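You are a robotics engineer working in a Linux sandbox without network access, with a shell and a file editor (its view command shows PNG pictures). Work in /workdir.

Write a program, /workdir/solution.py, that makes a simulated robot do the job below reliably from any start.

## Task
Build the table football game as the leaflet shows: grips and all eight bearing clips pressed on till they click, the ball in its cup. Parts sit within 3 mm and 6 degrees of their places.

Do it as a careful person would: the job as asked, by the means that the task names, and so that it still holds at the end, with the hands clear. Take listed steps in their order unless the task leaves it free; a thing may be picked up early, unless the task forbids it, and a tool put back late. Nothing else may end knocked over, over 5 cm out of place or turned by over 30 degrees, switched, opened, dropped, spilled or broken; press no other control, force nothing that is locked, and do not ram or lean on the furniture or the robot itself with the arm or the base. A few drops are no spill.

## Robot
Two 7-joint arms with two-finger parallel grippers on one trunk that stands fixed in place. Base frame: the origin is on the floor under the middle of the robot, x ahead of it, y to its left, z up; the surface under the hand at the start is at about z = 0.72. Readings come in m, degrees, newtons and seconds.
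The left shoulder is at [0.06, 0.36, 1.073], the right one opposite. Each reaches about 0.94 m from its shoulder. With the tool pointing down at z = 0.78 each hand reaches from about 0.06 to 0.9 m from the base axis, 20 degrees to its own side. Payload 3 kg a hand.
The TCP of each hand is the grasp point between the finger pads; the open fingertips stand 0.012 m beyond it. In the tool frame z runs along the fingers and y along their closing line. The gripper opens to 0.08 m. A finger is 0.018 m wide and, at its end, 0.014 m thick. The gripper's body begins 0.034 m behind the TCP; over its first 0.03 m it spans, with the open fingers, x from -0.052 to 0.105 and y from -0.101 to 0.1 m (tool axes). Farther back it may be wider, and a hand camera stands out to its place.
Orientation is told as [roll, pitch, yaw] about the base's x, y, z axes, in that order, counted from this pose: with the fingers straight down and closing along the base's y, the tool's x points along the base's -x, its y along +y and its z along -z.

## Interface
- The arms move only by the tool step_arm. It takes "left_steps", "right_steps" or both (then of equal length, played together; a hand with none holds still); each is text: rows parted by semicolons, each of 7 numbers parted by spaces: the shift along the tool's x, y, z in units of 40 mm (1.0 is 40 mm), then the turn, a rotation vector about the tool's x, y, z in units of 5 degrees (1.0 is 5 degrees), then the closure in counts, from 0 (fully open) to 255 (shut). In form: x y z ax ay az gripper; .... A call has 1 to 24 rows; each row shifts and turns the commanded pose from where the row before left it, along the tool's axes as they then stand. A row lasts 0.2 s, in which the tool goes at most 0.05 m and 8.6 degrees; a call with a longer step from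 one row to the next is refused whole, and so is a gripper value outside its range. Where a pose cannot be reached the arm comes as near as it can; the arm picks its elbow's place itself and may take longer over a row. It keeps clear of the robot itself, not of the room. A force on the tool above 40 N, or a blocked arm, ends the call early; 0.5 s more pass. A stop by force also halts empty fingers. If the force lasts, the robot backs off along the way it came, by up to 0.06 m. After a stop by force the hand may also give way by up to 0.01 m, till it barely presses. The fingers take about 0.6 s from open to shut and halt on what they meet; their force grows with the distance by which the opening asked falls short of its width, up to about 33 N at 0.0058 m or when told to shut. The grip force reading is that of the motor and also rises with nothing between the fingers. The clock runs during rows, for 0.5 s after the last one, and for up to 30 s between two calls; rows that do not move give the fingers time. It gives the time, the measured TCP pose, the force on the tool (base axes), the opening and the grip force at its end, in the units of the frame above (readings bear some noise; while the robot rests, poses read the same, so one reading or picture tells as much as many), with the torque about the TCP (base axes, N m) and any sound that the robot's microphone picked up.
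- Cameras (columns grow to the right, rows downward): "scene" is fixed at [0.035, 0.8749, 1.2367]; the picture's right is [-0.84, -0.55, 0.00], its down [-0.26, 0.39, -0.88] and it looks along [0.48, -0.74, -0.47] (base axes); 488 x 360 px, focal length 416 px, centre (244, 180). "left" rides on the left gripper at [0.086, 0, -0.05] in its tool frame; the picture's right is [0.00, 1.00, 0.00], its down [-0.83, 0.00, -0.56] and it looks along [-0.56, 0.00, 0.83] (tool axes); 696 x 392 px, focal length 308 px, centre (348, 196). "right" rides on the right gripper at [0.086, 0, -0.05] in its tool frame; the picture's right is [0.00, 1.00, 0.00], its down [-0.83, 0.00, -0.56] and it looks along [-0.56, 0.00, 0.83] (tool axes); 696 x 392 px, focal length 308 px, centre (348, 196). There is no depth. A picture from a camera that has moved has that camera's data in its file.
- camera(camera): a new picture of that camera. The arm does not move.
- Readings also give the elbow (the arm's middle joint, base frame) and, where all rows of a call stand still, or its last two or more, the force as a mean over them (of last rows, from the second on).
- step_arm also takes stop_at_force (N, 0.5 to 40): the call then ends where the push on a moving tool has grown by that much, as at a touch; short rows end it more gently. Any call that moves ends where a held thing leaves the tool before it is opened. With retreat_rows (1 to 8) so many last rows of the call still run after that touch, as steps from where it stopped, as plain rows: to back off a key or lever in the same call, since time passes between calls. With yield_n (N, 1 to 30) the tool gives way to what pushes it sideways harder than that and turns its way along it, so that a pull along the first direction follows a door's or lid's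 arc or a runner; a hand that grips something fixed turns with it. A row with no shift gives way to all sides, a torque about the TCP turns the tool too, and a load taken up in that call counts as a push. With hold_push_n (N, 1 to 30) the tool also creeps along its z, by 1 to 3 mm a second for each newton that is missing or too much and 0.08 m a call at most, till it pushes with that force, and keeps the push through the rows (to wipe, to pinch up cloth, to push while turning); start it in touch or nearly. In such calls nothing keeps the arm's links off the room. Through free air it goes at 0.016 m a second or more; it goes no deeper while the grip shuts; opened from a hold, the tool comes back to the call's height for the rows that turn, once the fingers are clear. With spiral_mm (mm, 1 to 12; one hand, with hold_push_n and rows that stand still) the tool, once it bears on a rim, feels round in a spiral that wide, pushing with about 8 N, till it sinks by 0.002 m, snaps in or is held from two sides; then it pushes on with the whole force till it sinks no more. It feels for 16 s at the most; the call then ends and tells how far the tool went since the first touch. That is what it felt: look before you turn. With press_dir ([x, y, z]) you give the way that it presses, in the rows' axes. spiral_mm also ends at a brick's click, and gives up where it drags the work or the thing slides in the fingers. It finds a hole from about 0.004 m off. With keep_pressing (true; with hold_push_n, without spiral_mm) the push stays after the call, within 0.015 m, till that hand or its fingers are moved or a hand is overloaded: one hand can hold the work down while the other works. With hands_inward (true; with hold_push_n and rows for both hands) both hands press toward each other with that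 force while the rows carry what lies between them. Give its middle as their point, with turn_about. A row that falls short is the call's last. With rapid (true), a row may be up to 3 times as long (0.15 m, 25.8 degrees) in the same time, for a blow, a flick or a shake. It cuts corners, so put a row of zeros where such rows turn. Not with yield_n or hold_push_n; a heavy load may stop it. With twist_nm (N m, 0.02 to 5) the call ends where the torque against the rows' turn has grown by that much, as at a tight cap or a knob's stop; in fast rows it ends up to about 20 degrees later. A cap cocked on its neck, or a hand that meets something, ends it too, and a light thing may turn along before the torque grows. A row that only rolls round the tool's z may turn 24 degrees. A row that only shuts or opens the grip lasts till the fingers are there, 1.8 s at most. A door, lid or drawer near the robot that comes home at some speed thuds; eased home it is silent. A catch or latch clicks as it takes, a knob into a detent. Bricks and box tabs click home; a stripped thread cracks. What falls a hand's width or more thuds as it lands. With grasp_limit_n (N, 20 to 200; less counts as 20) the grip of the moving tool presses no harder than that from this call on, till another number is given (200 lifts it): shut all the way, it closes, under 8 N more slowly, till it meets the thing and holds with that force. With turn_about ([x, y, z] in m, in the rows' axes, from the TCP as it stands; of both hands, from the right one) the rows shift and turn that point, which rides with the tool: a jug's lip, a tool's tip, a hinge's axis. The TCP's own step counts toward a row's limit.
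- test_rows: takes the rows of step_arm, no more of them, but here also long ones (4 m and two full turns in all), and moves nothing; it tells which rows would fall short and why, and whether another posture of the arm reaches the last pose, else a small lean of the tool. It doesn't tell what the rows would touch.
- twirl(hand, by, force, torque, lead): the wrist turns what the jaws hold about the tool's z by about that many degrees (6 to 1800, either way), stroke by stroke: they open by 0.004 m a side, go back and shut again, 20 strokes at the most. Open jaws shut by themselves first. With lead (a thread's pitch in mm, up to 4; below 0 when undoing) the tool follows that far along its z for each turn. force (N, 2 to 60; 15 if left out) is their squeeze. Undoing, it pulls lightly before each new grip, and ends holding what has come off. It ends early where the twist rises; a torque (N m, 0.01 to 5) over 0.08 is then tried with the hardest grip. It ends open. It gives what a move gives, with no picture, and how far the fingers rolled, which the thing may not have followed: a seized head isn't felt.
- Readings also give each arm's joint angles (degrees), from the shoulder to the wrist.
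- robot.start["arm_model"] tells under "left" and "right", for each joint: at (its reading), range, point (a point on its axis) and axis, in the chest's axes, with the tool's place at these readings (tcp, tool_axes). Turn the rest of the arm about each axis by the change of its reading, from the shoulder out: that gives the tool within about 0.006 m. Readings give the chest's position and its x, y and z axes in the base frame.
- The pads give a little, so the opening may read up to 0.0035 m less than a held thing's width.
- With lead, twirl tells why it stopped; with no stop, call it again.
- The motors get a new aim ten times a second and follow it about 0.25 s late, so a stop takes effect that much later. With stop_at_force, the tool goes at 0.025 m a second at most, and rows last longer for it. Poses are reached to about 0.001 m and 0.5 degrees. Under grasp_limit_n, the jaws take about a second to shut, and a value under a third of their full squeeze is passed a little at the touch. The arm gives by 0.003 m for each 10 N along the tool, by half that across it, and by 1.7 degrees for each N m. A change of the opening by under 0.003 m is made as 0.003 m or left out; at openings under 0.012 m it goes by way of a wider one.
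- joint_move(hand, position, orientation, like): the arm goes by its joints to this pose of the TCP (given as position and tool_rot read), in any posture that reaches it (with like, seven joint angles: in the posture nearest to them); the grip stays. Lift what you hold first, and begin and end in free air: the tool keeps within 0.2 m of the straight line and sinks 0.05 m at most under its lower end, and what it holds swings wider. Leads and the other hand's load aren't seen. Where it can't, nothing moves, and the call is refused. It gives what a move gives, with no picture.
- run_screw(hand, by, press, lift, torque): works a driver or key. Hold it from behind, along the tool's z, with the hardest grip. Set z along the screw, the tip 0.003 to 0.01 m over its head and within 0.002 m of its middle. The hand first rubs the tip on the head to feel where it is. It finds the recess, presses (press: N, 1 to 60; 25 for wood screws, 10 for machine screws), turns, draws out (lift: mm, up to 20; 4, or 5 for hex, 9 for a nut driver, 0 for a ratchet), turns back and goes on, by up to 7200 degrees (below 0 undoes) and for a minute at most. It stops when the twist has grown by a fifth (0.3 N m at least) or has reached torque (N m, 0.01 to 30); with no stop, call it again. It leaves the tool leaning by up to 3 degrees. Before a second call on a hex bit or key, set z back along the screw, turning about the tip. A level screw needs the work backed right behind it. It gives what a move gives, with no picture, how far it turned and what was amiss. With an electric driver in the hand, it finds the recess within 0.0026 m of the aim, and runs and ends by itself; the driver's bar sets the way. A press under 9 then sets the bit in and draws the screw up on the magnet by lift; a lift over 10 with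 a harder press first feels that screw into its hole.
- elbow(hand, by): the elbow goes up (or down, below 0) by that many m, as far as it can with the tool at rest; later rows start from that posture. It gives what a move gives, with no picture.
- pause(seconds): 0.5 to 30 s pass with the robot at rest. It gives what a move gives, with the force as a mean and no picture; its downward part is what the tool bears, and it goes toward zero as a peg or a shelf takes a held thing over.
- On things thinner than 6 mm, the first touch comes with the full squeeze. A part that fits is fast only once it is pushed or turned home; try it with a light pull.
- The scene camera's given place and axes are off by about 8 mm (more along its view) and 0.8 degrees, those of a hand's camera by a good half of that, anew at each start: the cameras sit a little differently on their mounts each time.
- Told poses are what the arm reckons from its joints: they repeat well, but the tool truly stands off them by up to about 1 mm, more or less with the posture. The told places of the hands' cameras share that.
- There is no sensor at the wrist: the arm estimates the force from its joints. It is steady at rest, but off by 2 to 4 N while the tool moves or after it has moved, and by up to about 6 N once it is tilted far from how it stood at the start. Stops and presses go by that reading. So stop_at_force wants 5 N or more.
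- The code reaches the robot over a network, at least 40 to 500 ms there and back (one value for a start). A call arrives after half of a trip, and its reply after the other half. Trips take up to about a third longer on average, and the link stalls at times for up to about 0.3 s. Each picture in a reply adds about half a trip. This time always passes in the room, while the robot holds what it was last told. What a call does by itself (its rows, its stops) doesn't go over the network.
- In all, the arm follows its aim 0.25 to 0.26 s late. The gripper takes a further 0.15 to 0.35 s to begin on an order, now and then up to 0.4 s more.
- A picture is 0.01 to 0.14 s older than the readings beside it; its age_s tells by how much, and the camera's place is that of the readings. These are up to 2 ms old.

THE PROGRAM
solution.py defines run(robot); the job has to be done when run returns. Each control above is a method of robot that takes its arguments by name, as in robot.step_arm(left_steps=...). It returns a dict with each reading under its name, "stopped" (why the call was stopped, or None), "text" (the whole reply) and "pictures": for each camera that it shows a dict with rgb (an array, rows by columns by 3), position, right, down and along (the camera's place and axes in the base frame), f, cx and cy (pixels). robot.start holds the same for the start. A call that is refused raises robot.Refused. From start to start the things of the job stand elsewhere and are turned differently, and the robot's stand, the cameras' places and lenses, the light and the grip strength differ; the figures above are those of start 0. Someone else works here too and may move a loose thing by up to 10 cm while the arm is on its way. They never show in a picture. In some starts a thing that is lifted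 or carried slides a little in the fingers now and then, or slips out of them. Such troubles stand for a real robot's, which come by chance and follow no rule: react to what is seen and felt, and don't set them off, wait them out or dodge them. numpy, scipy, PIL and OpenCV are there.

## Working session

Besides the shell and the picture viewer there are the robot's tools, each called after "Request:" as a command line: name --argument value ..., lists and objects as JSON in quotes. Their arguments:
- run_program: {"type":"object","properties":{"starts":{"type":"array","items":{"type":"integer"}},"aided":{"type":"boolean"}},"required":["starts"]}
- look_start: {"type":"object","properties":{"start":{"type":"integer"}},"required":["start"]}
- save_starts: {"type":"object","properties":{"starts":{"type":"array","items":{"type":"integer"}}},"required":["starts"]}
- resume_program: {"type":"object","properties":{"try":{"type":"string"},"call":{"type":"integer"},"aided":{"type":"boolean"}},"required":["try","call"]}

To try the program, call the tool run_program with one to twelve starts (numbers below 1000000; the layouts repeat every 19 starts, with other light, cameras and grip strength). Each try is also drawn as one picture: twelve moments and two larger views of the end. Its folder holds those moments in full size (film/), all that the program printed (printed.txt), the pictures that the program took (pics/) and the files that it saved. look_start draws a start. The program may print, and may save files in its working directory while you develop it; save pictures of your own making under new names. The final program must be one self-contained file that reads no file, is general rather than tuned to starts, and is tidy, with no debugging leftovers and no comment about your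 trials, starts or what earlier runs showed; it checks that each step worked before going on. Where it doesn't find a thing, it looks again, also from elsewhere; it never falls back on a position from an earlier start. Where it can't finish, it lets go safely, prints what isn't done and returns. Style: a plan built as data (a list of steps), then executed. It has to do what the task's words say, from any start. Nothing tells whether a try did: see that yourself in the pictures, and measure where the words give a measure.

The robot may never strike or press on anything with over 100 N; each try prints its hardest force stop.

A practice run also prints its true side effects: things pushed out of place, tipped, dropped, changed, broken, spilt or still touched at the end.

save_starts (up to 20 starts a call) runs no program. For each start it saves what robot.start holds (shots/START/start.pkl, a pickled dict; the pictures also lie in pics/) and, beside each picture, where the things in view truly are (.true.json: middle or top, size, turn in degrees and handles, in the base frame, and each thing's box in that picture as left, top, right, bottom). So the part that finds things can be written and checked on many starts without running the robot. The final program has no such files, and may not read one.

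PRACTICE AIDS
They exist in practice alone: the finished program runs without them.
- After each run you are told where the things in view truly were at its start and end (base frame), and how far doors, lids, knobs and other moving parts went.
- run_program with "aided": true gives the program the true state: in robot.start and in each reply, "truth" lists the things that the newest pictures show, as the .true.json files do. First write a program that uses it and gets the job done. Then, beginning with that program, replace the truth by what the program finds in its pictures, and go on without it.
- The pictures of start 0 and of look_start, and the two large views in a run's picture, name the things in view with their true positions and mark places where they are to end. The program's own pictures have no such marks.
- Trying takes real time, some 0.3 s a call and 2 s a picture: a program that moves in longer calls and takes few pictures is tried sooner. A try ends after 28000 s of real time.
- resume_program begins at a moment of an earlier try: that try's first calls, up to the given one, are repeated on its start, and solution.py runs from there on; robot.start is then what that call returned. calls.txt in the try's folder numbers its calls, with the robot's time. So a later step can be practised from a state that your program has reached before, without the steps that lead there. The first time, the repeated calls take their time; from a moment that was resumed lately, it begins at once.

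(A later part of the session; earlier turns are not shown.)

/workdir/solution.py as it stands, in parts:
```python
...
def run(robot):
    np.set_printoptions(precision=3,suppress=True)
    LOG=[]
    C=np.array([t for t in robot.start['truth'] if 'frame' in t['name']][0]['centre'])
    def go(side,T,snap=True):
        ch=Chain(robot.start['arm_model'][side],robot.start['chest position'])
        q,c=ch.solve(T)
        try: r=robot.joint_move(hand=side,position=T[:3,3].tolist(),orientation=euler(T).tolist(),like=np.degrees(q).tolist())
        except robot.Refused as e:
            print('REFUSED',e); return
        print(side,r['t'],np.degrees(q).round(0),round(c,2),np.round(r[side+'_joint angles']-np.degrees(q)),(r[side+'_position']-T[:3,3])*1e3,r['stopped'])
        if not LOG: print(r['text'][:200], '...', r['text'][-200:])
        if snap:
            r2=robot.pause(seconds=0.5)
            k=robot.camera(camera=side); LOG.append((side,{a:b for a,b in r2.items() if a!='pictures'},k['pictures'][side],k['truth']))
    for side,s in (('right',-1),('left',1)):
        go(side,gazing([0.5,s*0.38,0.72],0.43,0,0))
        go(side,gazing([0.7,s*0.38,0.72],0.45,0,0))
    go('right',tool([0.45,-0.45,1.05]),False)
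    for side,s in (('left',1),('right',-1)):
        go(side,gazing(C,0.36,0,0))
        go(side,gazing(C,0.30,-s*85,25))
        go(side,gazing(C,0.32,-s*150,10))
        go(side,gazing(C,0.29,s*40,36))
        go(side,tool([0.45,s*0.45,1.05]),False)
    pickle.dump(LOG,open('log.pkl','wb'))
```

Request:
run_program --starts '[0]' --aided true

```text
start 0: the program ran to its end; ended at 48 s after 35 calls; force stops 0; side effects: none; picture: runs/007_start0/film.png
truly, at the start (base frame, m): table football frame middle [0.498, 0.045, 0.763], turned -91.0 degrees; keeper rod middle [0.54, -0.338, 0.763], turned 90.0 degrees; striker rod middle [0.6, -0.338, 0.763], turned -90.0 degrees; red goal middle [0.587, -0.155, 0.744], turned 88.0 degrees; striker rod middle [0.54, 0.358, 0.763], turned 90.0 degrees; keeper rod middle [0.6, 0.358, 0.763], turned -90.0 degrees; blue goal middle [0.391, 0.344, 0.744], turned 151.0 degrees; game ball middle [0.695, 0.374, 0.73], turned 124.0 degrees; rod grip middle [0.448, -0.315, 0.73], turned 137.0 degrees; rod grip middle [0.32, -0.267, 0.73], turned 157.0 degrees; bearing clip middle [0.428, -0.203, 0.729], turned -38.0 degrees; bearing clip middle [0.482, -0.132, 0.729], turned 164.0 degrees; bearing clip middle [0.396, -0.283, 0.729], turned -104.0 degrees; bearing clip middle [0.488, -0.389, 0.729], turned -61.0 degrees; rod grip middle [0.453, 0.271, 0.73], turned -61.0 degrees; rod grip middle [0.427, 0.448, 0.73], turned -55.0 degrees
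truly, at the end (base frame, m): table football frame middle [0.498, 0.045, 0.763], turned -91.0 degrees; keeper rod middle [0.54, -0.338, 0.763], turned 90.0 degrees; striker rod middle [0.6, -0.338, 0.763], turned -90.0 degrees; red goal middle [0.587, -0.155, 0.744], turned 88.0 degrees; striker rod middle [0.54, 0.358, 0.763], turned 90.0 degrees; keeper rod middle [0.6, 0.358, 0.763], turned -90.0 degrees; blue goal middle [0.391, 0.344, 0.744], turned 151.0 degrees; game ball middle [0.695, 0.374, 0.73], turned 124.0 degrees; rod grip middle [0.448, -0.315, 0.73], turned 137.0 degrees; rod grip middle [0.32, -0.267, 0.73], turned 157.0 degrees; bearing clip middle [0.428, -0.203, 0.729], turned -38.0 degrees; bearing clip middle [0.482, -0.132, 0.729], turned 164.0 degrees; bearing clip middle [0.396, -0.283, 0.729], turned -104.0 degrees; bearing clip middle [0.488, -0.389, 0.729], turned -61.0 degrees; rod grip middle [0.453, 0.271, 0.73], turned -61.0 degrees; rod grip middle [0.427, 0.448, 0.73], turned -55.0 degrees
right 2.1 [ -1.  11.  -0. 103.  -1.  99.  -2.] 0.0 [ 0. -0. -0.  0.  0. -0. -0.] [-0.086 -0.5    0.152] None
t: 2.1
left_position: [0.5084, 0.2837, 1.0057]
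left_tool_rot: [0.0, 0.0, 0.0]
left_contact_force: [-0.4, -0.8, 0.6]
left_torque: [0.02, -0.08, 0.04]
left_grip_width: 0.0799
left_finger_force: 0.0
left ... t_joint angles: [-1.2, 11.2, -0.9, 103.5, -0.8, 99.3, -2.2]
right_elbow: [0.202, -0.3638, 1.3671]
chest position: [0.0, -0.0002, 1.0731]
chest axes: [[1.0, 0.0, 0.0], [0.0, 1.0, 0.0], [0.0, 0.0, 1.0]]
REFUSED it found no way there; nothing moved
left 5.4 [ -1.  11.  -1. 103.  -1.  99.  -2.] 0.0 [ 1. -0. -1.  0.  0. -0. -0.] [-0.086 -0.3   -0.348] None
REFUSED it found no way there; nothing moved
right 8.7 [ -9. -24.  -4. 147.  -2.  57. -11.] 0.0 [ 0. -0. -0. -0. -0.  0.  0.] [-0.1 -0.6  0.2] None
left 10.3 [18. 26. 11. 87. 11. 97. 28.] 0.03 [ 0. -0. -0.  0. -0. -0.  0.] [-0.586 -0.6   -0.248] None
left 14.0 [ 21.   4.  12. 129. -10.  54. -45.] 0.03 [-6.  0.  6. -0. -0.  0. -0.] [-0.012  0.343 -0.205] None
left 16.9 [ 26.   1.  15. 131. -34.  44. -85.] 0.12 [-7.  0.  7. -0. -1.  0.  0.] [-0.19  -0.171  0.172] None
left 23.0 [ 28.   6.  17. 131.  -5.  43.  89.] 0.05 [-2.  0.  2. -0. -0.  0.  0.] [ 0.135 -0.136 -0.177] None
left 27.4 [ -9. -24.  -4. 147.  -2.  57. -12.] 0.0 [ 0. -0. -0.  0. -0. -0.  0.] [-0.3 -0.1 -0.1] None
right 30.3 [ 24.  37.  14.  72.  12. 100.  37.] 0.04 [-0. -0.  0.  0. -0. -0.  0.] [-0.386 -0.2    0.252] None
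right 34.0 [ 27.  12.  14. 117. -11.  58. -37.] 0.05 [-1. -0.  1.  0. -0.  0.  0.] [-0.212 -0.443 -0.005] None
right 37.0 [ 34.  12.  15. 117. -35.  52. -80.] 0.14 [-1.  0.  1. -0. -0.  0. -0.] [ 0.31   0.371 -0.028] None
right 43.1 [ 36.  16.  16. 117.  -8.  48.  97.] 0.06 [ 3. -0. -3. -0.  1.  0. -0.] [0.135 0.336 0.423] None
right 47.6 [ -9. -24.  -4. 147.  -2.  57. -11.] 0.0 [ 1. -0. -1.  0. -1. -0.  1.] [-0.7 -0.6  0.2] None
```

```bash
cd /workdir; cat runs/007_start0/printed.txt
```

```text
right 2.1 [ -1.  11.  -0. 103.  -1.  99.  -2.] 0.0 [ 0. -0. -0.  0.  0. -0. -0.] [-0.086 -0.5    0.152] None
t: 2.1
left_position: [0.5084, 0.2837, 1.0057]
left_tool_rot: [0.0, 0.0, 0.0]
left_contact_force: [-0.4, -0.8, 0.6]
left_torque: [0.02, -0.08, 0.04]
left_grip_width: 0.0799
left_finger_force: 0.0
left ... t_joint angles: [-1.2, 11.2, -0.9, 103.5, -0.8, 99.3, -2.2]
right_elbow: [0.202, -0.3638, 1.3671]
chest position: [0.0, -0.0002, 1.0731]
chest axes: [[1.0, 0.0, 0.0], [0.0, 1.0, 0.0], [0.0, 0.0, 1.0]]
REFUSED it found no way there; nothing moved
left 5.4 [ -1.  11.  -1. 103.  -1.  99.  -2.] 0.0 [ 1. -0. -1.  0.  0. -0. -0.] [-0.086 -0.3   -0.348] None
REFUSED it found no way there; nothing moved
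right 8.7 [ -9. -24.  -4. 147.  -2.  57. -11.] 0.0 [ 0. -0. -0. -0. -0.  0.  0.] [-0.1 -0.6  0.2] None
left 10.3 [18. 26. 11. 87. 11. 97. 28.] 0.03 [ 0. -0. -0.  0. -0. -0.  0.] [-0.586 -0.6   -0.248] None
left 14.0 [ 21.   4.  12. 129. -10.  54. -45.] 0.03 [-6.  0.  6. -0. -0.  0. -0.] [-0.012  0.343 -0.205] None
left 16.9 [ 26.   1.  15. 131. -34.  44. -85.] 0.12 [-7.  0.  7. -0. -1.  0.  0.] [-0.19  -0.171  0.172] None
left 23.0 [ 28.   6.  17. 131.  -5.  43.  89.] 0.05 [-2.  0.  2. -0. -0.  0.  0.] [ 0.135 -0.136 -0.177] None
left 27.4 [ -9. -24.  -4. 147.  -2.  57. -12.] 0.0 [ 0. -0. -0.  0. -0. -0.  0.] [-0.3 -0.1 -0.1] None
right 30.3 [ 24.  37.  14.  72.  12. 100.  37.] 0.04 [-0. -0.  0.  0. -0. -0.  0.] [-0.386 -0.2    0.252] None
right 34.0 [ 27.  12.  14. 117. -11.  58. -37.] 0.05 [-1. -0.  1.  0. -0.  0.  0.] [-0.212 -0.443 -0.005] None
right 37.0 [ 34.  12.  15. 117. -35.  52. -80.] 0.14 [-1.  0.  1. -0. -0.  0. -0.] [ 0.31   0.371 -0.028] None
right 43.1 [ 36.  16.  16. 117.  -8.  48.  97.] 0.06 [ 3. -0. -3. -0.  1.  0. -0.] [0.135 0.336 0.423] None
right 47.6 [ -9. -24.  -4. 147.  -2.  57. -11.] 0.0 [ 1. -0. -1.  0. -1. -0.  1.] [-0.7 -0.6  0.2] None
```

```bash
cd /workdir; sed -i 's/gazing(\[0.7,s\*0.38,0.72\],0.45,0,0)/gazing([0.74,s*0.38,0.72],0.42,0,20)/; /^        print(side,r/d; /if not LOG: print/d' solution.py
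```

```text
(no output)
```

Request:
run_program --starts '[0,1,2,3,4,5,6,7,8,9,10,11]' --aided true

```text
start 0: the program ran to its end; ended at 54 s after 39 calls; force stops 0; side effects: none; picture: runs/008_start0/film.png
truly, at the start (base frame, m): table football frame middle [0.498, 0.045, 0.763], turned -91.0 degrees; keeper rod middle [0.54, -0.338, 0.763], turned 90.0 degrees; striker rod middle [0.6, -0.338, 0.763], turned -90.0 degrees; red goal middle [0.587, -0.155, 0.744], turned 88.0 degrees; striker rod middle [0.54, 0.358, 0.763], turned 90.0 degrees; keeper rod middle [0.6, 0.358, 0.763], turned -90.0 degrees; blue goal middle [0.391, 0.344, 0.744], turned 151.0 degrees; game ball middle [0.695, 0.374, 0.73], turned 124.0 degrees; rod grip middle [0.448, -0.315, 0.73], turned 137.0 degrees; rod grip middle [0.32, -0.267, 0.73], turned 157.0 degrees; bearing clip middle [0.428, -0.203, 0.729], turned -38.0 degrees; bearing clip middle [0.482, -0.132, 0.729], turned 164.0 degrees; bearing clip middle [0.396, -0.283, 0.729], turned -104.0 degrees; bearing clip middle [0.488, -0.389, 0.729], turned -61.0 degrees; rod grip middle [0.453, 0.271, 0.73], turned -61.0 degrees; rod grip middle [0.427, 0.448, 0.73], turned -55.0 degrees
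truly, at the end (base frame, m): table football frame middle [0.498, 0.045, 0.763], turned -91.0 degrees; keeper rod middle [0.54, -0.338, 0.763], turned 90.0 degrees; striker rod middle [0.6, -0.338, 0.763], turned -90.0 degrees; red goal middle [0.587, -0.155, 0.744], turned 88.0 degrees; striker rod middle [0.54, 0.358, 0.763], turned 90.0 degrees; keeper rod middle [0.6, 0.358, 0.763], turned -90.0 degrees; blue goal middle [0.391, 0.344, 0.744], turned 151.0 degrees; game ball middle [0.695, 0.374, 0.73], turned 124.0 degrees; rod grip middle [0.448, -0.315, 0.73], turned 137.0 degrees; rod grip middle [0.32, -0.267, 0.73], turned 157.0 degrees; bearing clip middle [0.428, -0.203, 0.729], turned -38.0 degrees; bearing clip middle [0.482, -0.132, 0.729], turned 164.0 degrees; bearing clip middle [0.396, -0.283, 0.729], turned -104.0 degrees; bearing clip middle [0.488, -0.389, 0.729], turned -61.0 degrees; rod grip middle [0.453, 0.271, 0.73], turned -61.0 degrees; rod grip middle [0.427, 0.448, 0.73], turned -55.0 degrees

start 1: the program ran to its end; ended at 53 s after 37 calls; force stops 0; side effects: none; picture: runs/008_start1/film.png
truly, at the start (base frame, m): table football frame middle [0.557, -0.084, 0.763], turned -94.0 degrees; keeper rod middle [0.64, -0.438, 0.763], turned 90.0 degrees; striker rod middle [0.7, -0.438, 0.763], turned -90.0 degrees; red goal middle [0.505, -0.257, 0.744], turned 161.0 degrees; striker rod middle [0.64, 0.258, 0.763], turned 90.0 degrees; keeper rod middle [0.7, 0.258, 0.763], turned -90.0 degrees; blue goal middle [0.758, 0.17, 0.744], turned -90.0 degrees; rod grip middle [0.561, -0.407, 0.73], turned 160.0 degrees; rod grip middle [0.532, -0.524, 0.73], turned 111.0 degrees; bearing clip middle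 [0.449, -0.397, 0.729], turned -27.0 degrees; bearing clip middle [0.412, -0.278, 0.729], turned -92.0 degrees; bearing clip middle [0.901, -0.352, 0.729], turned 82.0 degrees; bearing clip middle [0.598, -0.554, 0.729], turned -170.0 degrees; rod grip middle [0.41, 0.198, 0.73], turned -41.0 degrees; rod grip middle [0.541, 0.261, 0.73], turned -15.0 degrees; bearing clip middle [0.533, 0.343, 0.729], turned -113.0 degrees
truly, at the end (base frame, m): table football frame middle [0.557, -0.084, 0.763], turned -94.0 degrees; keeper rod middle [0.64, -0.438, 0.763], turned 90.0 degrees; striker rod middle [0.7, -0.438, 0.763], turned -90.0 degrees; red goal middle [0.505, -0.257, 0.744], turned 161.0 degrees; striker rod middle [0.64, 0.258, 0.763], turned 90.0 degrees; keeper rod middle [0.7, 0.258, 0.763], turned -90.0 degrees; blue goal middle [0.758, 0.17, 0.744], turned -90.0 degrees; game ball middle [0.47, 0.068, 0.73], turned 70.0 degrees; rod grip middle [0.561, -0.407, 0.73], turned 160.0 degrees; rod grip middle [0.532, -0.524, 0.73], turned 111.0 degrees; bearing clip middle [0.449, -0.397, 0.729], turned -27.0 degrees; bearing clip middle [0.412, -0.278, 0.729], turned -92.0 degrees; bearing clip middle [0.901, -0.352, 0.729], turned 82.0 degrees; bearing clip middle [0.598, -0.554, 0.729], turned -170.0 degrees; rod grip middle [0.41, 0.198, 0.73], turned -41.0 degrees; rod grip middle [0.541, 0.261, 0.73], turned -15.0 degrees
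REFUSED it found no way there; nothing moved

start 2: the program ran to its end; ended at 54 s after 39 calls; force stops 0; side effects: none; picture: runs/008_start2/film.png
truly, at the start (base frame, m): table football frame middle [0.565, -0.026, 0.763], turned -93.0 degrees; keeper rod middle [0.64, -0.388, 0.763], turned 90.0 degrees; striker rod middle [0.7, -0.388, 0.763], turned -90.0 degrees; red goal middle [0.756, -0.321, 0.744], turned -44.0 degrees; striker rod middle [0.64, 0.308, 0.763], turned 90.0 degrees; keeper rod middle [0.7, 0.308, 0.763], turned -90.0 degrees; blue goal middle [0.565, 0.136, 0.744], turned 26.0 degrees; game ball middle [0.581, 0.328, 0.73], turned -62.0 degrees; rod grip middle [0.411, -0.298, 0.73], turned 170.0 degrees; rod grip middle [0.517, -0.374, 0.73], turned -175.0 degrees; bearing clip middle [0.548, -0.183, 0.729], turned 38.0 degrees; bearing clip middle [0.485, -0.441, 0.729], turned 73.0 degrees; bearing clip middle [0.62, -0.204, 0.729], turned 124.0 degrees; bearing clip middle [0.473, -0.503, 0.729], turned -123.0 degrees; rod grip middle [0.52, 0.285, 0.73], turned -51.0 degrees; rod grip middle [0.446, 0.226, 0.73], turned -37.0 degrees
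truly, at the end (base frame, m): table football frame middle [0.565, -0.026, 0.763], turned -93.0 degrees; keeper rod middle [0.64, -0.388, 0.763], turned 90.0 degrees; striker rod middle [0.7, -0.388, 0.763], turned -90.0 degrees; red goal middle [0.756, -0.321, 0.744], turned -44.0 degrees; striker rod middle [0.64, 0.308, 0.763], turned 90.0 degrees; keeper rod middle [0.7, 0.308, 0.763], turned -90.0 degrees; blue goal middle [0.565, 0.136, 0.744], turned 26.0 degrees; game ball middle [0.581, 0.328, 0.73], turned -62.0 degrees; rod grip middle [0.411, -0.298, 0.73], turned 170.0 degrees; rod grip middle [0.517, -0.374, 0.73], turned -175.0 degrees; bearing clip middle [0.548, -0.183, 0.729], turned 38.0 degrees; bearing clip middle [0.485, -0.441, 0.729], turned 73.0 degrees; bearing clip middle [0.62, -0.204, 0.729], turned 124.0 degrees; bearing clip middle [0.473, -0.503, 0.729], turned -123.0 degrees; rod grip middle [0.52, 0.285, 0.73], turned -51.0 degrees; rod grip middle [0.446, 0.226, 0.73], turned -37.0 degrees

start 3: the program ran to its end; ended at 62 s after 37 calls; force stops 0; side effects: none; picture: runs/008_start3/film.png
truly, at the start (base frame, m): table football frame middle [0.583, -0.048, 0.763], turned -96.0 degrees; keeper rod middle [0.64, -0.438, 0.763], turned 90.0 degrees; striker rod middle [0.7, -0.438, 0.763], turned -90.0 degrees; red goal middle [0.477, -0.498, 0.744], turned 109.0 degrees; striker rod middle [0.64, 0.258, 0.763], turned 90.0 degrees; keeper rod middle [0.7, 0.258, 0.763], turned -90.0 degrees; blue goal middle [0.568, 0.13, 0.744], turned -12.0 degrees; game ball middle [0.424, 0.195, 0.73], turned -159.0 degrees; rod grip middle [0.461, -0.276, 0.73], turned 140.0 degrees; rod grip middle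 [0.524, -0.406, 0.73], turned 132.0 degrees; bearing clip middle [0.546, -0.26, 0.729], turned 42.0 degrees; bearing clip middle [0.506, -0.308, 0.729], turned -12.0 degrees; bearing clip middle [0.386, -0.351, 0.729], turned -89.0 degrees; bearing clip middle [0.542, -0.204, 0.729], turned -84.0 degrees; rod grip middle [0.492, 0.191, 0.73], turned -37.0 degrees; rod grip middle [0.6, 0.263, 0.73], turned -46.0 degrees
truly, at the end (base frame, m): table football frame middle [0.583, -0.048, 0.763], turned -96.0 degrees; keeper rod middle [0.64, -0.438, 0.763], turned 90.0 degrees; striker rod middle [0.7, -0.438, 0.763], turned -90.0 degrees; red goal middle [0.477, -0.498, 0.744], turned 109.0 degrees; striker rod middle [0.64, 0.258, 0.763], turned 90.0 degrees; keeper rod middle [0.7, 0.258, 0.763], turned -90.0 degrees; blue goal middle [0.568, 0.13, 0.744], turned -12.0 degrees; game ball middle [0.424, 0.195, 0.73], turned -159.0 degrees; rod grip middle [0.461, -0.276, 0.73], turned 140.0 degrees; rod grip middle [0.524, -0.406, 0.73], turned 132.0 degrees; bearing clip middle [0.546, -0.26, 0.729], turned 42.0 degrees; bearing clip middle [0.506, -0.308, 0.729], turned -12.0 degrees; bearing clip middle [0.386, -0.351, 0.729], turned -89.0 degrees; bearing clip middle [0.542, -0.204, 0.729], turned -84.0 degrees; rod grip middle [0.492, 0.191, 0.73], turned -37.0 degrees; rod grip middle [0.6, 0.263, 0.73], turned -46.0 degrees
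REFUSED it found no way there; nothing moved

start 4: the program ran to its end; ended at 60 s after 39 calls; force stops 0; side effects: none; picture: runs/008_start4/film.png
truly, at the start (base frame, m): table football frame middle [0.562, -0.001, 0.763], turned -93.0 degrees; keeper rod middle [0.59, -0.338, 0.763], turned 90.0 degrees; striker rod middle [0.65, -0.338, 0.763], turned -90.0 degrees; red goal middle [0.516, -0.179, 0.744], turned 121.0 degrees; striker rod middle [0.59, 0.358, 0.763], turned 90.0 degrees; keeper rod middle [0.65, 0.358, 0.763], turned -90.0 degrees; blue goal middle [0.339, 0.157, 0.744], turned 24.0 degrees; game ball middle [0.796, 0.304, 0.73], turned 152.0 degrees; rod grip middle [0.445, -0.253, 0.73], turned 114.0 degrees; rod grip middle [0.54, -0.309, 0.73], turned 167.0 degrees; bearing clip middle [0.399, -0.467, 0.729], turned -18.0 degrees; bearing clip middle [0.373, -0.192, 0.729], turned 159.0 degrees; bearing clip middle [0.358, -0.303, 0.729], turned 77.0 degrees; bearing clip middle [0.395, -0.345, 0.729], turned -116.0 degrees; rod grip middle [0.485, 0.298, 0.73], turned -50.0 degrees; rod grip middle [0.401, 0.313, 0.73], turned -3.0 degrees
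truly, at the end (base frame, m): table football frame middle [0.562, -0.001, 0.763], turned -93.0 degrees; keeper rod middle [0.59, -0.338, 0.763], turned 90.0 degrees; striker rod middle [0.65, -0.338, 0.763], turned -90.0 degrees; red goal middle [0.516, -0.179, 0.744], turned 121.0 degrees; striker rod middle [0.59, 0.358, 0.763], turned 90.0 degrees; keeper rod middle [0.65, 0.358, 0.763], turned -90.0 degrees; blue goal middle [0.339, 0.157, 0.744], turned 24.0 degrees; game ball middle [0.796, 0.304, 0.73], turned 152.0 degrees; rod grip middle [0.445, -0.253, 0.73], turned 114.0 degrees; rod grip middle [0.54, -0.309, 0.73], turned 167.0 degrees; bearing clip middle [0.399, -0.467, 0.729], turned -18.0 degrees; bearing clip middle [0.373, -0.192, 0.729], turned 159.0 degrees; bearing clip middle [0.358, -0.303, 0.729], turned 77.0 degrees; bearing clip middle [0.395, -0.345, 0.729], turned -116.0 degrees; rod grip middle [0.485, 0.298, 0.73], turned -50.0 degrees; rod grip middle [0.401, 0.313, 0.73], turned -3.0 degrees

start 5: the program ran to its end; ended at 61 s after 39 calls; force stops 0; side effects: none; picture: runs/008_start5/film.png
truly, at the start (base frame, m): table football frame middle [0.552, -0.037, 0.763], turned -88.0 degrees; keeper rod middle [0.59, -0.388, 0.763], turned 90.0 degrees; striker rod middle [0.65, -0.388, 0.763], turned -90.0 degrees; red goal middle [0.467, -0.23, 0.744], turned 116.0 degrees; striker rod middle [0.59, 0.308, 0.763], turned 90.0 degrees; keeper rod middle [0.65, 0.308, 0.763], turned -90.0 degrees; blue goal middle [0.385, 0.413, 0.744], turned 12.0 degrees; rod grip middle [0.449, -0.381, 0.73], turned 156.0 degrees; rod grip middle [0.405, -0.378, 0.73], turned 137.0 degrees; bearing clip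 middle [0.699, -0.256, 0.729], turned 142.0 degrees; bearing clip middle [0.717, -0.174, 0.729], turned 75.0 degrees; bearing clip middle [0.507, -0.425, 0.729], turned 86.0 degrees; bearing clip middle [0.495, -0.338, 0.729], turned 92.0 degrees; rod grip middle [0.495, 0.244, 0.73], turned -42.0 degrees; rod grip middle [0.544, 0.255, 0.73], turned -31.0 degrees; bearing clip middle [0.391, 0.131, 0.729], turned -147.0 degrees
truly, at the end (base frame, m): table football frame middle [0.552, -0.037, 0.763], turned -88.0 degrees; keeper rod middle [0.59, -0.388, 0.763], turned 90.0 degrees; striker rod middle [0.65, -0.388, 0.763], turned -90.0 degrees; red goal middle [0.467, -0.23, 0.744], turned 116.0 degrees; striker rod middle [0.59, 0.308, 0.763], turned 90.0 degrees; keeper rod middle [0.65, 0.308, 0.763], turned -90.0 degrees; blue goal middle [0.385, 0.413, 0.744], turned 12.0 degrees; game ball middle [0.442, 0.175, 0.73], turned 157.0 degrees; rod grip middle [0.449, -0.381, 0.73], turned 156.0 degrees; rod grip middle [0.405, -0.378, 0.73], turned 137.0 degrees; bearing clip middle [0.699, -0.256, 0.729], turned 142.0 degrees; bearing clip middle [0.717, -0.174, 0.729], turned 75.0 degrees; bearing clip middle [0.507, -0.425, 0.729], turned 86.0 degrees; bearing clip middle [0.495, -0.338, 0.729], turned 92.0 degrees; rod grip middle [0.495, 0.244, 0.73], turned -42.0 degrees; rod grip middle [0.544, 0.255, 0.73], turned -31.0 degrees

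start 6: the program ran to its end; ended at 52 s after 37 calls; force stops 0; side effects: none; picture: runs/008_start6/film.png
truly, at the start (base frame, m): table football frame middle [0.596, 0.072, 0.763], turned -90.0 degrees; keeper rod middle [0.69, -0.288, 0.763], turned 90.0 degrees; striker rod middle [0.75, -0.288, 0.763], turned -90.0 degrees; red goal middle [0.779, -0.082, 0.744], turned 61.0 degrees; striker rod middle [0.69, 0.408, 0.763], turned 90.0 degrees; keeper rod middle [0.75, 0.408, 0.763], turned -90.0 degrees; blue goal middle [0.533, 0.225, 0.744], turned -81.0 degrees; game ball middle [0.584, 0.506, 0.73], turned 5.0 degrees; rod grip middle [0.639, -0.118, 0.73], turned -173.0 degrees; rod grip middle [0.463, -0.232, 0.73], turned 122.0 degrees; bearing clip middle [0.581, -0.185, 0.729], turned 48.0 degrees; bearing clip middle [0.493, -0.068, 0.729], turned -70.0 degrees; bearing clip middle [0.6, -0.396, 0.729], turned 167.0 degrees; bearing clip middle [0.524, -0.419, 0.729], turned -49.0 degrees; rod grip middle [0.615, 0.348, 0.73], turned -16.0 degrees; rod grip middle [0.547, 0.37, 0.73], turned -23.0 degrees
truly, at the end (base frame, m): table football frame middle [0.596, 0.072, 0.763], turned -90.0 degrees; keeper rod middle [0.69, -0.288, 0.763], turned 90.0 degrees; striker rod middle [0.75, -0.288, 0.763], turned -90.0 degrees; red goal middle [0.779, -0.082, 0.744], turned 61.0 degrees; striker rod middle [0.69, 0.408, 0.763], turned 90.0 degrees; keeper rod middle [0.75, 0.408, 0.763], turned -90.0 degrees; blue goal middle [0.533, 0.225, 0.744], turned -81.0 degrees; game ball middle [0.584, 0.506, 0.73], turned 5.0 degrees; rod grip middle [0.639, -0.118, 0.73], turned -173.0 degrees; rod grip middle [0.463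, -0.232, 0.73], turned 122.0 degrees; bearing clip middle [0.581, -0.185, 0.729], turned 48.0 degrees; bearing clip middle [0.493, -0.068, 0.729], turned -70.0 degrees; bearing clip middle [0.6, -0.396, 0.729], turned 167.0 degrees; bearing clip middle [0.524, -0.419, 0.729], turned -49.0 degrees; rod grip middle [0.615, 0.348, 0.73], turned -16.0 degrees; rod grip middle [0.547, 0.37, 0.73], turned -23.0 degrees
REFUSED it found no way there; nothing moved

start 7: the program ran to its end; ended at 47 s after 35 calls; force stops 0; side effects: none; picture: runs/008_start7/film.png
truly, at the start (base frame, m): table football frame middle [0.62, 0.064, 0.763], turned -90.0 degrees; keeper rod middle [0.69, -0.288, 0.763], turned 90.0 degrees; striker rod middle [0.75, -0.288, 0.763], turned -90.0 degrees; red goal middle [0.548, -0.154, 0.744], turned 155.0 degrees; striker rod middle [0.69, 0.408, 0.763], turned 90.0 degrees; keeper rod middle [0.75, 0.408, 0.763], turned -90.0 degrees; blue goal middle [0.606, 0.28, 0.744], turned -41.0 degrees; game ball middle [0.518, 0.298, 0.73], turned -121.0 degrees; rod grip middle [0.613, -0.252, 0.73], turned 128.0 degrees; rod grip middle [0.526, -0.295, 0.73], turned 174.0 degrees; bearing clip middle [0.583, -0.074, 0.729], turned -14.0 degrees; bearing clip middle [0.48, -0.225, 0.729], turned 143.0 degrees; bearing clip middle [0.455, -0.28, 0.729], turned -124.0 degrees; bearing clip middle [0.64, -0.405, 0.729], turned 48.0 degrees; rod grip middle [0.527, 0.395, 0.73], turned -45.0 degrees; rod grip middle [0.466, 0.368, 0.73], turned -32.0 degrees
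truly, at the end (base frame, m): table football frame middle [0.62, 0.064, 0.763], turned -90.0 degrees; keeper rod middle [0.69, -0.288, 0.763], turned 90.0 degrees; striker rod middle [0.75, -0.288, 0.763], turned -90.0 degrees; red goal middle [0.548, -0.154, 0.744], turned 155.0 degrees; striker rod middle [0.69, 0.408, 0.763], turned 90.0 degrees; keeper rod middle [0.75, 0.408, 0.763], turned -90.0 degrees; blue goal middle [0.606, 0.28, 0.744], turned -41.0 degrees; game ball middle [0.518, 0.298, 0.73], turned -121.0 degrees; rod grip middle [0.613, -0.252, 0.73], turned 128.0 degrees; rod grip middle [0.526, -0.295, 0.73], turned 174.0 degrees; bearing clip middle [0.583, -0.074, 0.729], turned -14.0 degrees; bearing clip middle [0.48, -0.225, 0.729], turned 143.0 degrees; bearing clip middle [0.455, -0.28, 0.729], turned -124.0 degrees; bearing clip middle [0.64, -0.405, 0.729], turned 48.0 degrees; rod grip middle [0.527, 0.395, 0.73], turned -45.0 degrees; rod grip middle [0.466, 0.368, 0.73], turned -32.0 degrees
REFUSED it found no way there; nothing moved
REFUSED it found no way there; nothing moved

start 8: the program ran to its end; ended at 51 s after 35 calls; force stops 0; side effects: none; picture: runs/008_start8/film.png
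truly, at the start (base frame, m): table football frame middle [0.667, 0.011, 0.763], turned -90.0 degrees; keeper rod middle [0.69, -0.338, 0.763], turned 90.0 degrees; striker rod middle [0.75, -0.338, 0.763], turned -90.0 degrees; red goal middle [0.69, -0.138, 0.744], turned 29.0 degrees; striker rod middle [0.69, 0.358, 0.763], turned 90.0 degrees; keeper rod middle [0.75, 0.358, 0.763], turned -90.0 degrees; blue goal middle [0.551, 0.211, 0.744], turned -21.0 degrees; game ball middle [0.487, 0.513, 0.73], turned -177.0 degrees; rod grip middle [0.564, -0.306, 0.73], turned 110.0 degrees; rod grip middle [0.631, -0.289, 0.73], turned 145.0 degrees; bearing clip middle [0.534, -0.39, 0.729], turned -68.0 degrees; bearing clip middle [0.484, -0.441, 0.729], turned -45.0 degrees; bearing clip middle [0.827, -0.156, 0.729], turned -49.0 degrees; bearing clip middle [0.577, -0.126, 0.729], turned 31.0 degrees; rod grip middle [0.605, 0.294, 0.73], turned -34.0 degrees; rod grip middle [0.578, 0.414, 0.73], turned 0.0 degrees
truly, at the end (base frame, m): table football frame middle [0.667, 0.011, 0.763], turned -90.0 degrees; keeper rod middle [0.69, -0.338, 0.763], turned 90.0 degrees; striker rod middle [0.75, -0.338, 0.763], turned -90.0 degrees; red goal middle [0.69, -0.138, 0.744], turned 29.0 degrees; keeper rod middle [0.75, 0.358, 0.763], turned -90.0 degrees; blue goal middle [0.551, 0.211, 0.744], turned -21.0 degrees; game ball middle [0.487, 0.513, 0.73], turned -177.0 degrees; rod grip middle [0.564, -0.306, 0.73], turned 110.0 degrees; rod grip middle [0.631, -0.289, 0.73], turned 145.0 degrees; bearing clip middle [0.534, -0.39, 0.729], turned -68.0 degrees; bearing clip middle [0.484, -0.441, 0.729], turned -45.0 degrees; bearing clip middle [0.827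, -0.156, 0.729], turned -49.0 degrees; bearing clip middle [0.577, -0.126, 0.729], turned 31.0 degrees; rod grip middle [0.605, 0.294, 0.73], turned -34.0 degrees; rod grip middle [0.578, 0.414, 0.73], turned 0.0 degrees; bearing clip middle [0.495, 0.382, 0.729], turned 24.0 degrees
REFUSED it found no way there; nothing moved
REFUSED it found no way there; nothing moved

start 9: the program ran to its end; ended at 58 s after 35 calls; force stops 0; side effects: none; picture: runs/008_start9/film.png
truly, at the start (base frame, m): table football frame middle [0.673, 0.038, 0.763], turned -96.0 degrees; keeper rod middle [0.74, -0.288, 0.763], turned 90.0 degrees; striker rod middle [0.8, -0.288, 0.763], turned -90.0 degrees; red goal middle [0.576, -0.157, 0.744], turned -144.0 degrees; striker rod middle [0.74, 0.408, 0.763], turned 90.0 degrees; keeper rod middle [0.8, 0.408, 0.763], turned -90.0 degrees; blue goal middle [0.594, 0.358, 0.744], turned -108.0 degrees; game ball middle [0.785, 0.218, 0.73], turned 99.0 degrees; rod grip middle [0.653, -0.223, 0.73], turned 154.0 degrees; rod grip middle [0.607, -0.306, 0.73], turned 141.0 degrees; bearing clip middle [0.491, -0.257, 0.729], turned -133.0 degrees; bearing clip middle [0.503, -0.115, 0.729], turned 132.0 degrees; bearing clip middle [0.651, -0.373, 0.729], turned -117.0 degrees; bearing clip middle [0.735, -0.118, 0.729], turned -140.0 degrees; rod grip middle [0.646, 0.249, 0.73], turned -36.0 degrees; rod grip middle [0.686, 0.403, 0.73], turned -16.0 degrees
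truly, at the end (base frame, m): table football frame middle [0.673, 0.038, 0.763], turned -96.0 degrees; keeper rod middle [0.74, -0.288, 0.763], turned 90.0 degrees; striker rod middle [0.8, -0.288, 0.763], turned -90.0 degrees; red goal middle [0.576, -0.157, 0.744], turned -144.0 degrees; striker rod middle [0.74, 0.408, 0.763], turned 90.0 degrees; keeper rod middle [0.8, 0.408, 0.763], turned -90.0 degrees; blue goal middle [0.594, 0.358, 0.744], turned -108.0 degrees; game ball middle [0.785, 0.218, 0.73], turned 99.0 degrees; rod grip middle [0.653, -0.223, 0.73], turned 154.0 degrees; rod grip middle [0.607, -0.306, 0.73], turned 141.0 degrees; bearing clip middle [0.491, -0.257, 0.729], turned -133.0 degrees; bearing clip middle [0.503, -0.115, 0.729], turned 132.0 degrees; bearing clip middle [0.651, -0.373, 0.729], turned -117.0 degrees; bearing clip middle [0.735, -0.118, 0.729], turned -140.0 degrees; rod grip middle [0.646, 0.249, 0.73], turned -36.0 degrees; rod grip middle [0.686, 0.403, 0.73], turned -16.0 degrees
REFUSED it found no way there; nothing moved
REFUSED it found no way there; nothing moved

start 10: the program ran to its end; ended at 52 s after 39 calls; force stops 0; side effects: none; picture: runs/008_start10/film.png
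truly, at the start (base frame, m): table football frame middle [0.548, -0.055, 0.763], turned -86.0 degrees; keeper rod middle [0.59, -0.388, 0.763], turned 90.0 degrees; striker rod middle [0.65, -0.388, 0.763], turned -90.0 degrees; red goal middle [0.438, -0.254, 0.744], turned 177.0 degrees; striker rod middle [0.59, 0.308, 0.763], turned 90.0 degrees; keeper rod middle [0.65, 0.308, 0.763], turned -90.0 degrees; blue goal middle [0.738, 0.201, 0.744], turned -160.0 degrees; game ball middle [0.383, 0.149, 0.73], turned -84.0 degrees; rod grip middle [0.522, -0.346, 0.73], turned 146.0 degrees; rod grip middle [0.438, -0.327, 0.73], turned 168.0 degrees; bearing clip middle [0.331, -0.138, 0.729], turned -55.0 degrees; bearing clip middle [0.466, -0.204, 0.729], turned 7.0 degrees; bearing clip middle [0.33, -0.208, 0.729], turned 119.0 degrees; bearing clip middle [0.397, -0.449, 0.729], turned 52.0 degrees; rod grip middle [0.479, 0.26, 0.73], turned -44.0 degrees; rod grip middle [0.495, 0.366, 0.73], turned -35.0 degrees
truly, at the end (base frame, m): table football frame middle [0.548, -0.055, 0.763], turned -86.0 degrees; keeper rod middle [0.59, -0.388, 0.763], turned 90.0 degrees; striker rod middle [0.65, -0.388, 0.763], turned -90.0 degrees; red goal middle [0.438, -0.254, 0.744], turned 177.0 degrees; striker rod middle [0.59, 0.308, 0.763], turned 90.0 degrees; keeper rod middle [0.65, 0.308, 0.763], turned -90.0 degrees; blue goal middle [0.738, 0.201, 0.744], turned -160.0 degrees; game ball middle [0.383, 0.149, 0.73], turned -84.0 degrees; rod grip middle [0.522, -0.346, 0.73], turned 146.0 degrees; rod grip middle [0.438, -0.327, 0.73], turned 168.0 degrees; bearing clip middle [0.331, -0.138, 0.729], turned -55.0 degrees; bearing clip middle [0.466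, -0.204, 0.729], turned 7.0 degrees; bearing clip middle [0.33, -0.208, 0.729], turned 119.0 degrees; bearing clip middle [0.397, -0.449, 0.729], turned 52.0 degrees; rod grip middle [0.479, 0.26, 0.73], turned -44.0 degrees; rod grip middle [0.495, 0.366, 0.73], turned -35.0 degrees

start 11: the program ran to its end; ended at 51 s after 37 calls; force stops 0; side effects: none; picture: runs/008_start11/film.png
truly, at the start (base frame, m): table football frame middle [0.598, -0.045, 0.763], turned 88.0 degrees; keeper rod middle [0.69, -0.388, 0.763], turned 90.0 degrees; striker rod middle [0.75, -0.388, 0.763], turned -90.0 degrees; red goal middle [0.543, -0.463, 0.744], turned 114.0 degrees; striker rod middle [0.69, 0.308, 0.763], turned 90.0 degrees; keeper rod middle [0.75, 0.308, 0.763], turned -90.0 degrees; blue goal middle [0.52, 0.277, 0.744], turned -106.0 degrees; game ball middle [0.635, 0.149, 0.73], turned -104.0 degrees; rod grip middle [0.6, -0.286, 0.73], turned 120.0 degrees; rod grip middle [0.609, -0.435, 0.73], turned 118.0 degrees; bearing clip middle [0.468, -0.325, 0.729], turned 91.0 degrees; bearing clip middle [0.522, -0.292, 0.729], turned 142.0 degrees; bearing clip middle [0.468, -0.234, 0.729], turned 54.0 degrees; bearing clip middle [0.631, -0.218, 0.729], turned -132.0 degrees; rod grip middle [0.595, 0.214, 0.73], turned -38.0 degrees; rod grip middle [0.599, 0.331, 0.73], turned -19.0 degrees
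truly, at the end (base frame, m): table football frame middle [0.598, -0.045, 0.763], turned 88.0 degrees; keeper rod middle [0.69, -0.388, 0.763], turned 90.0 degrees; striker rod middle [0.75, -0.388, 0.763], turned -90.0 degrees; red goal middle [0.543, -0.463, 0.744], turned 114.0 degrees; striker rod middle [0.69, 0.308, 0.763], turned 90.0 degrees; keeper rod middle [0.75, 0.308, 0.763], turned -90.0 degrees; blue goal middle [0.52, 0.277, 0.744], turned -106.0 degrees; game ball middle [0.635, 0.149, 0.73], turned -104.0 degrees; rod grip middle [0.6, -0.286, 0.73], turned 120.0 degrees; rod grip middle [0.609, -0.435, 0.73], turned 118.0 degrees; bearing clip middle [0.468, -0.325, 0.729], turned 91.0 degrees; bearing clip middle [0.522, -0.292, 0.729], turned 142.0 degrees; bearing clip middle [0.468, -0.234, 0.729], turned 54.0 degrees; bearing clip middle [0.631, -0.218, 0.729], turned -132.0 degrees; rod grip middle [0.595, 0.214, 0.73], turned -38.0 degrees; rod grip middle [0.599, 0.331, 0.73], turned -19.0 degrees
REFUSED it found no way there; nothing moved
```

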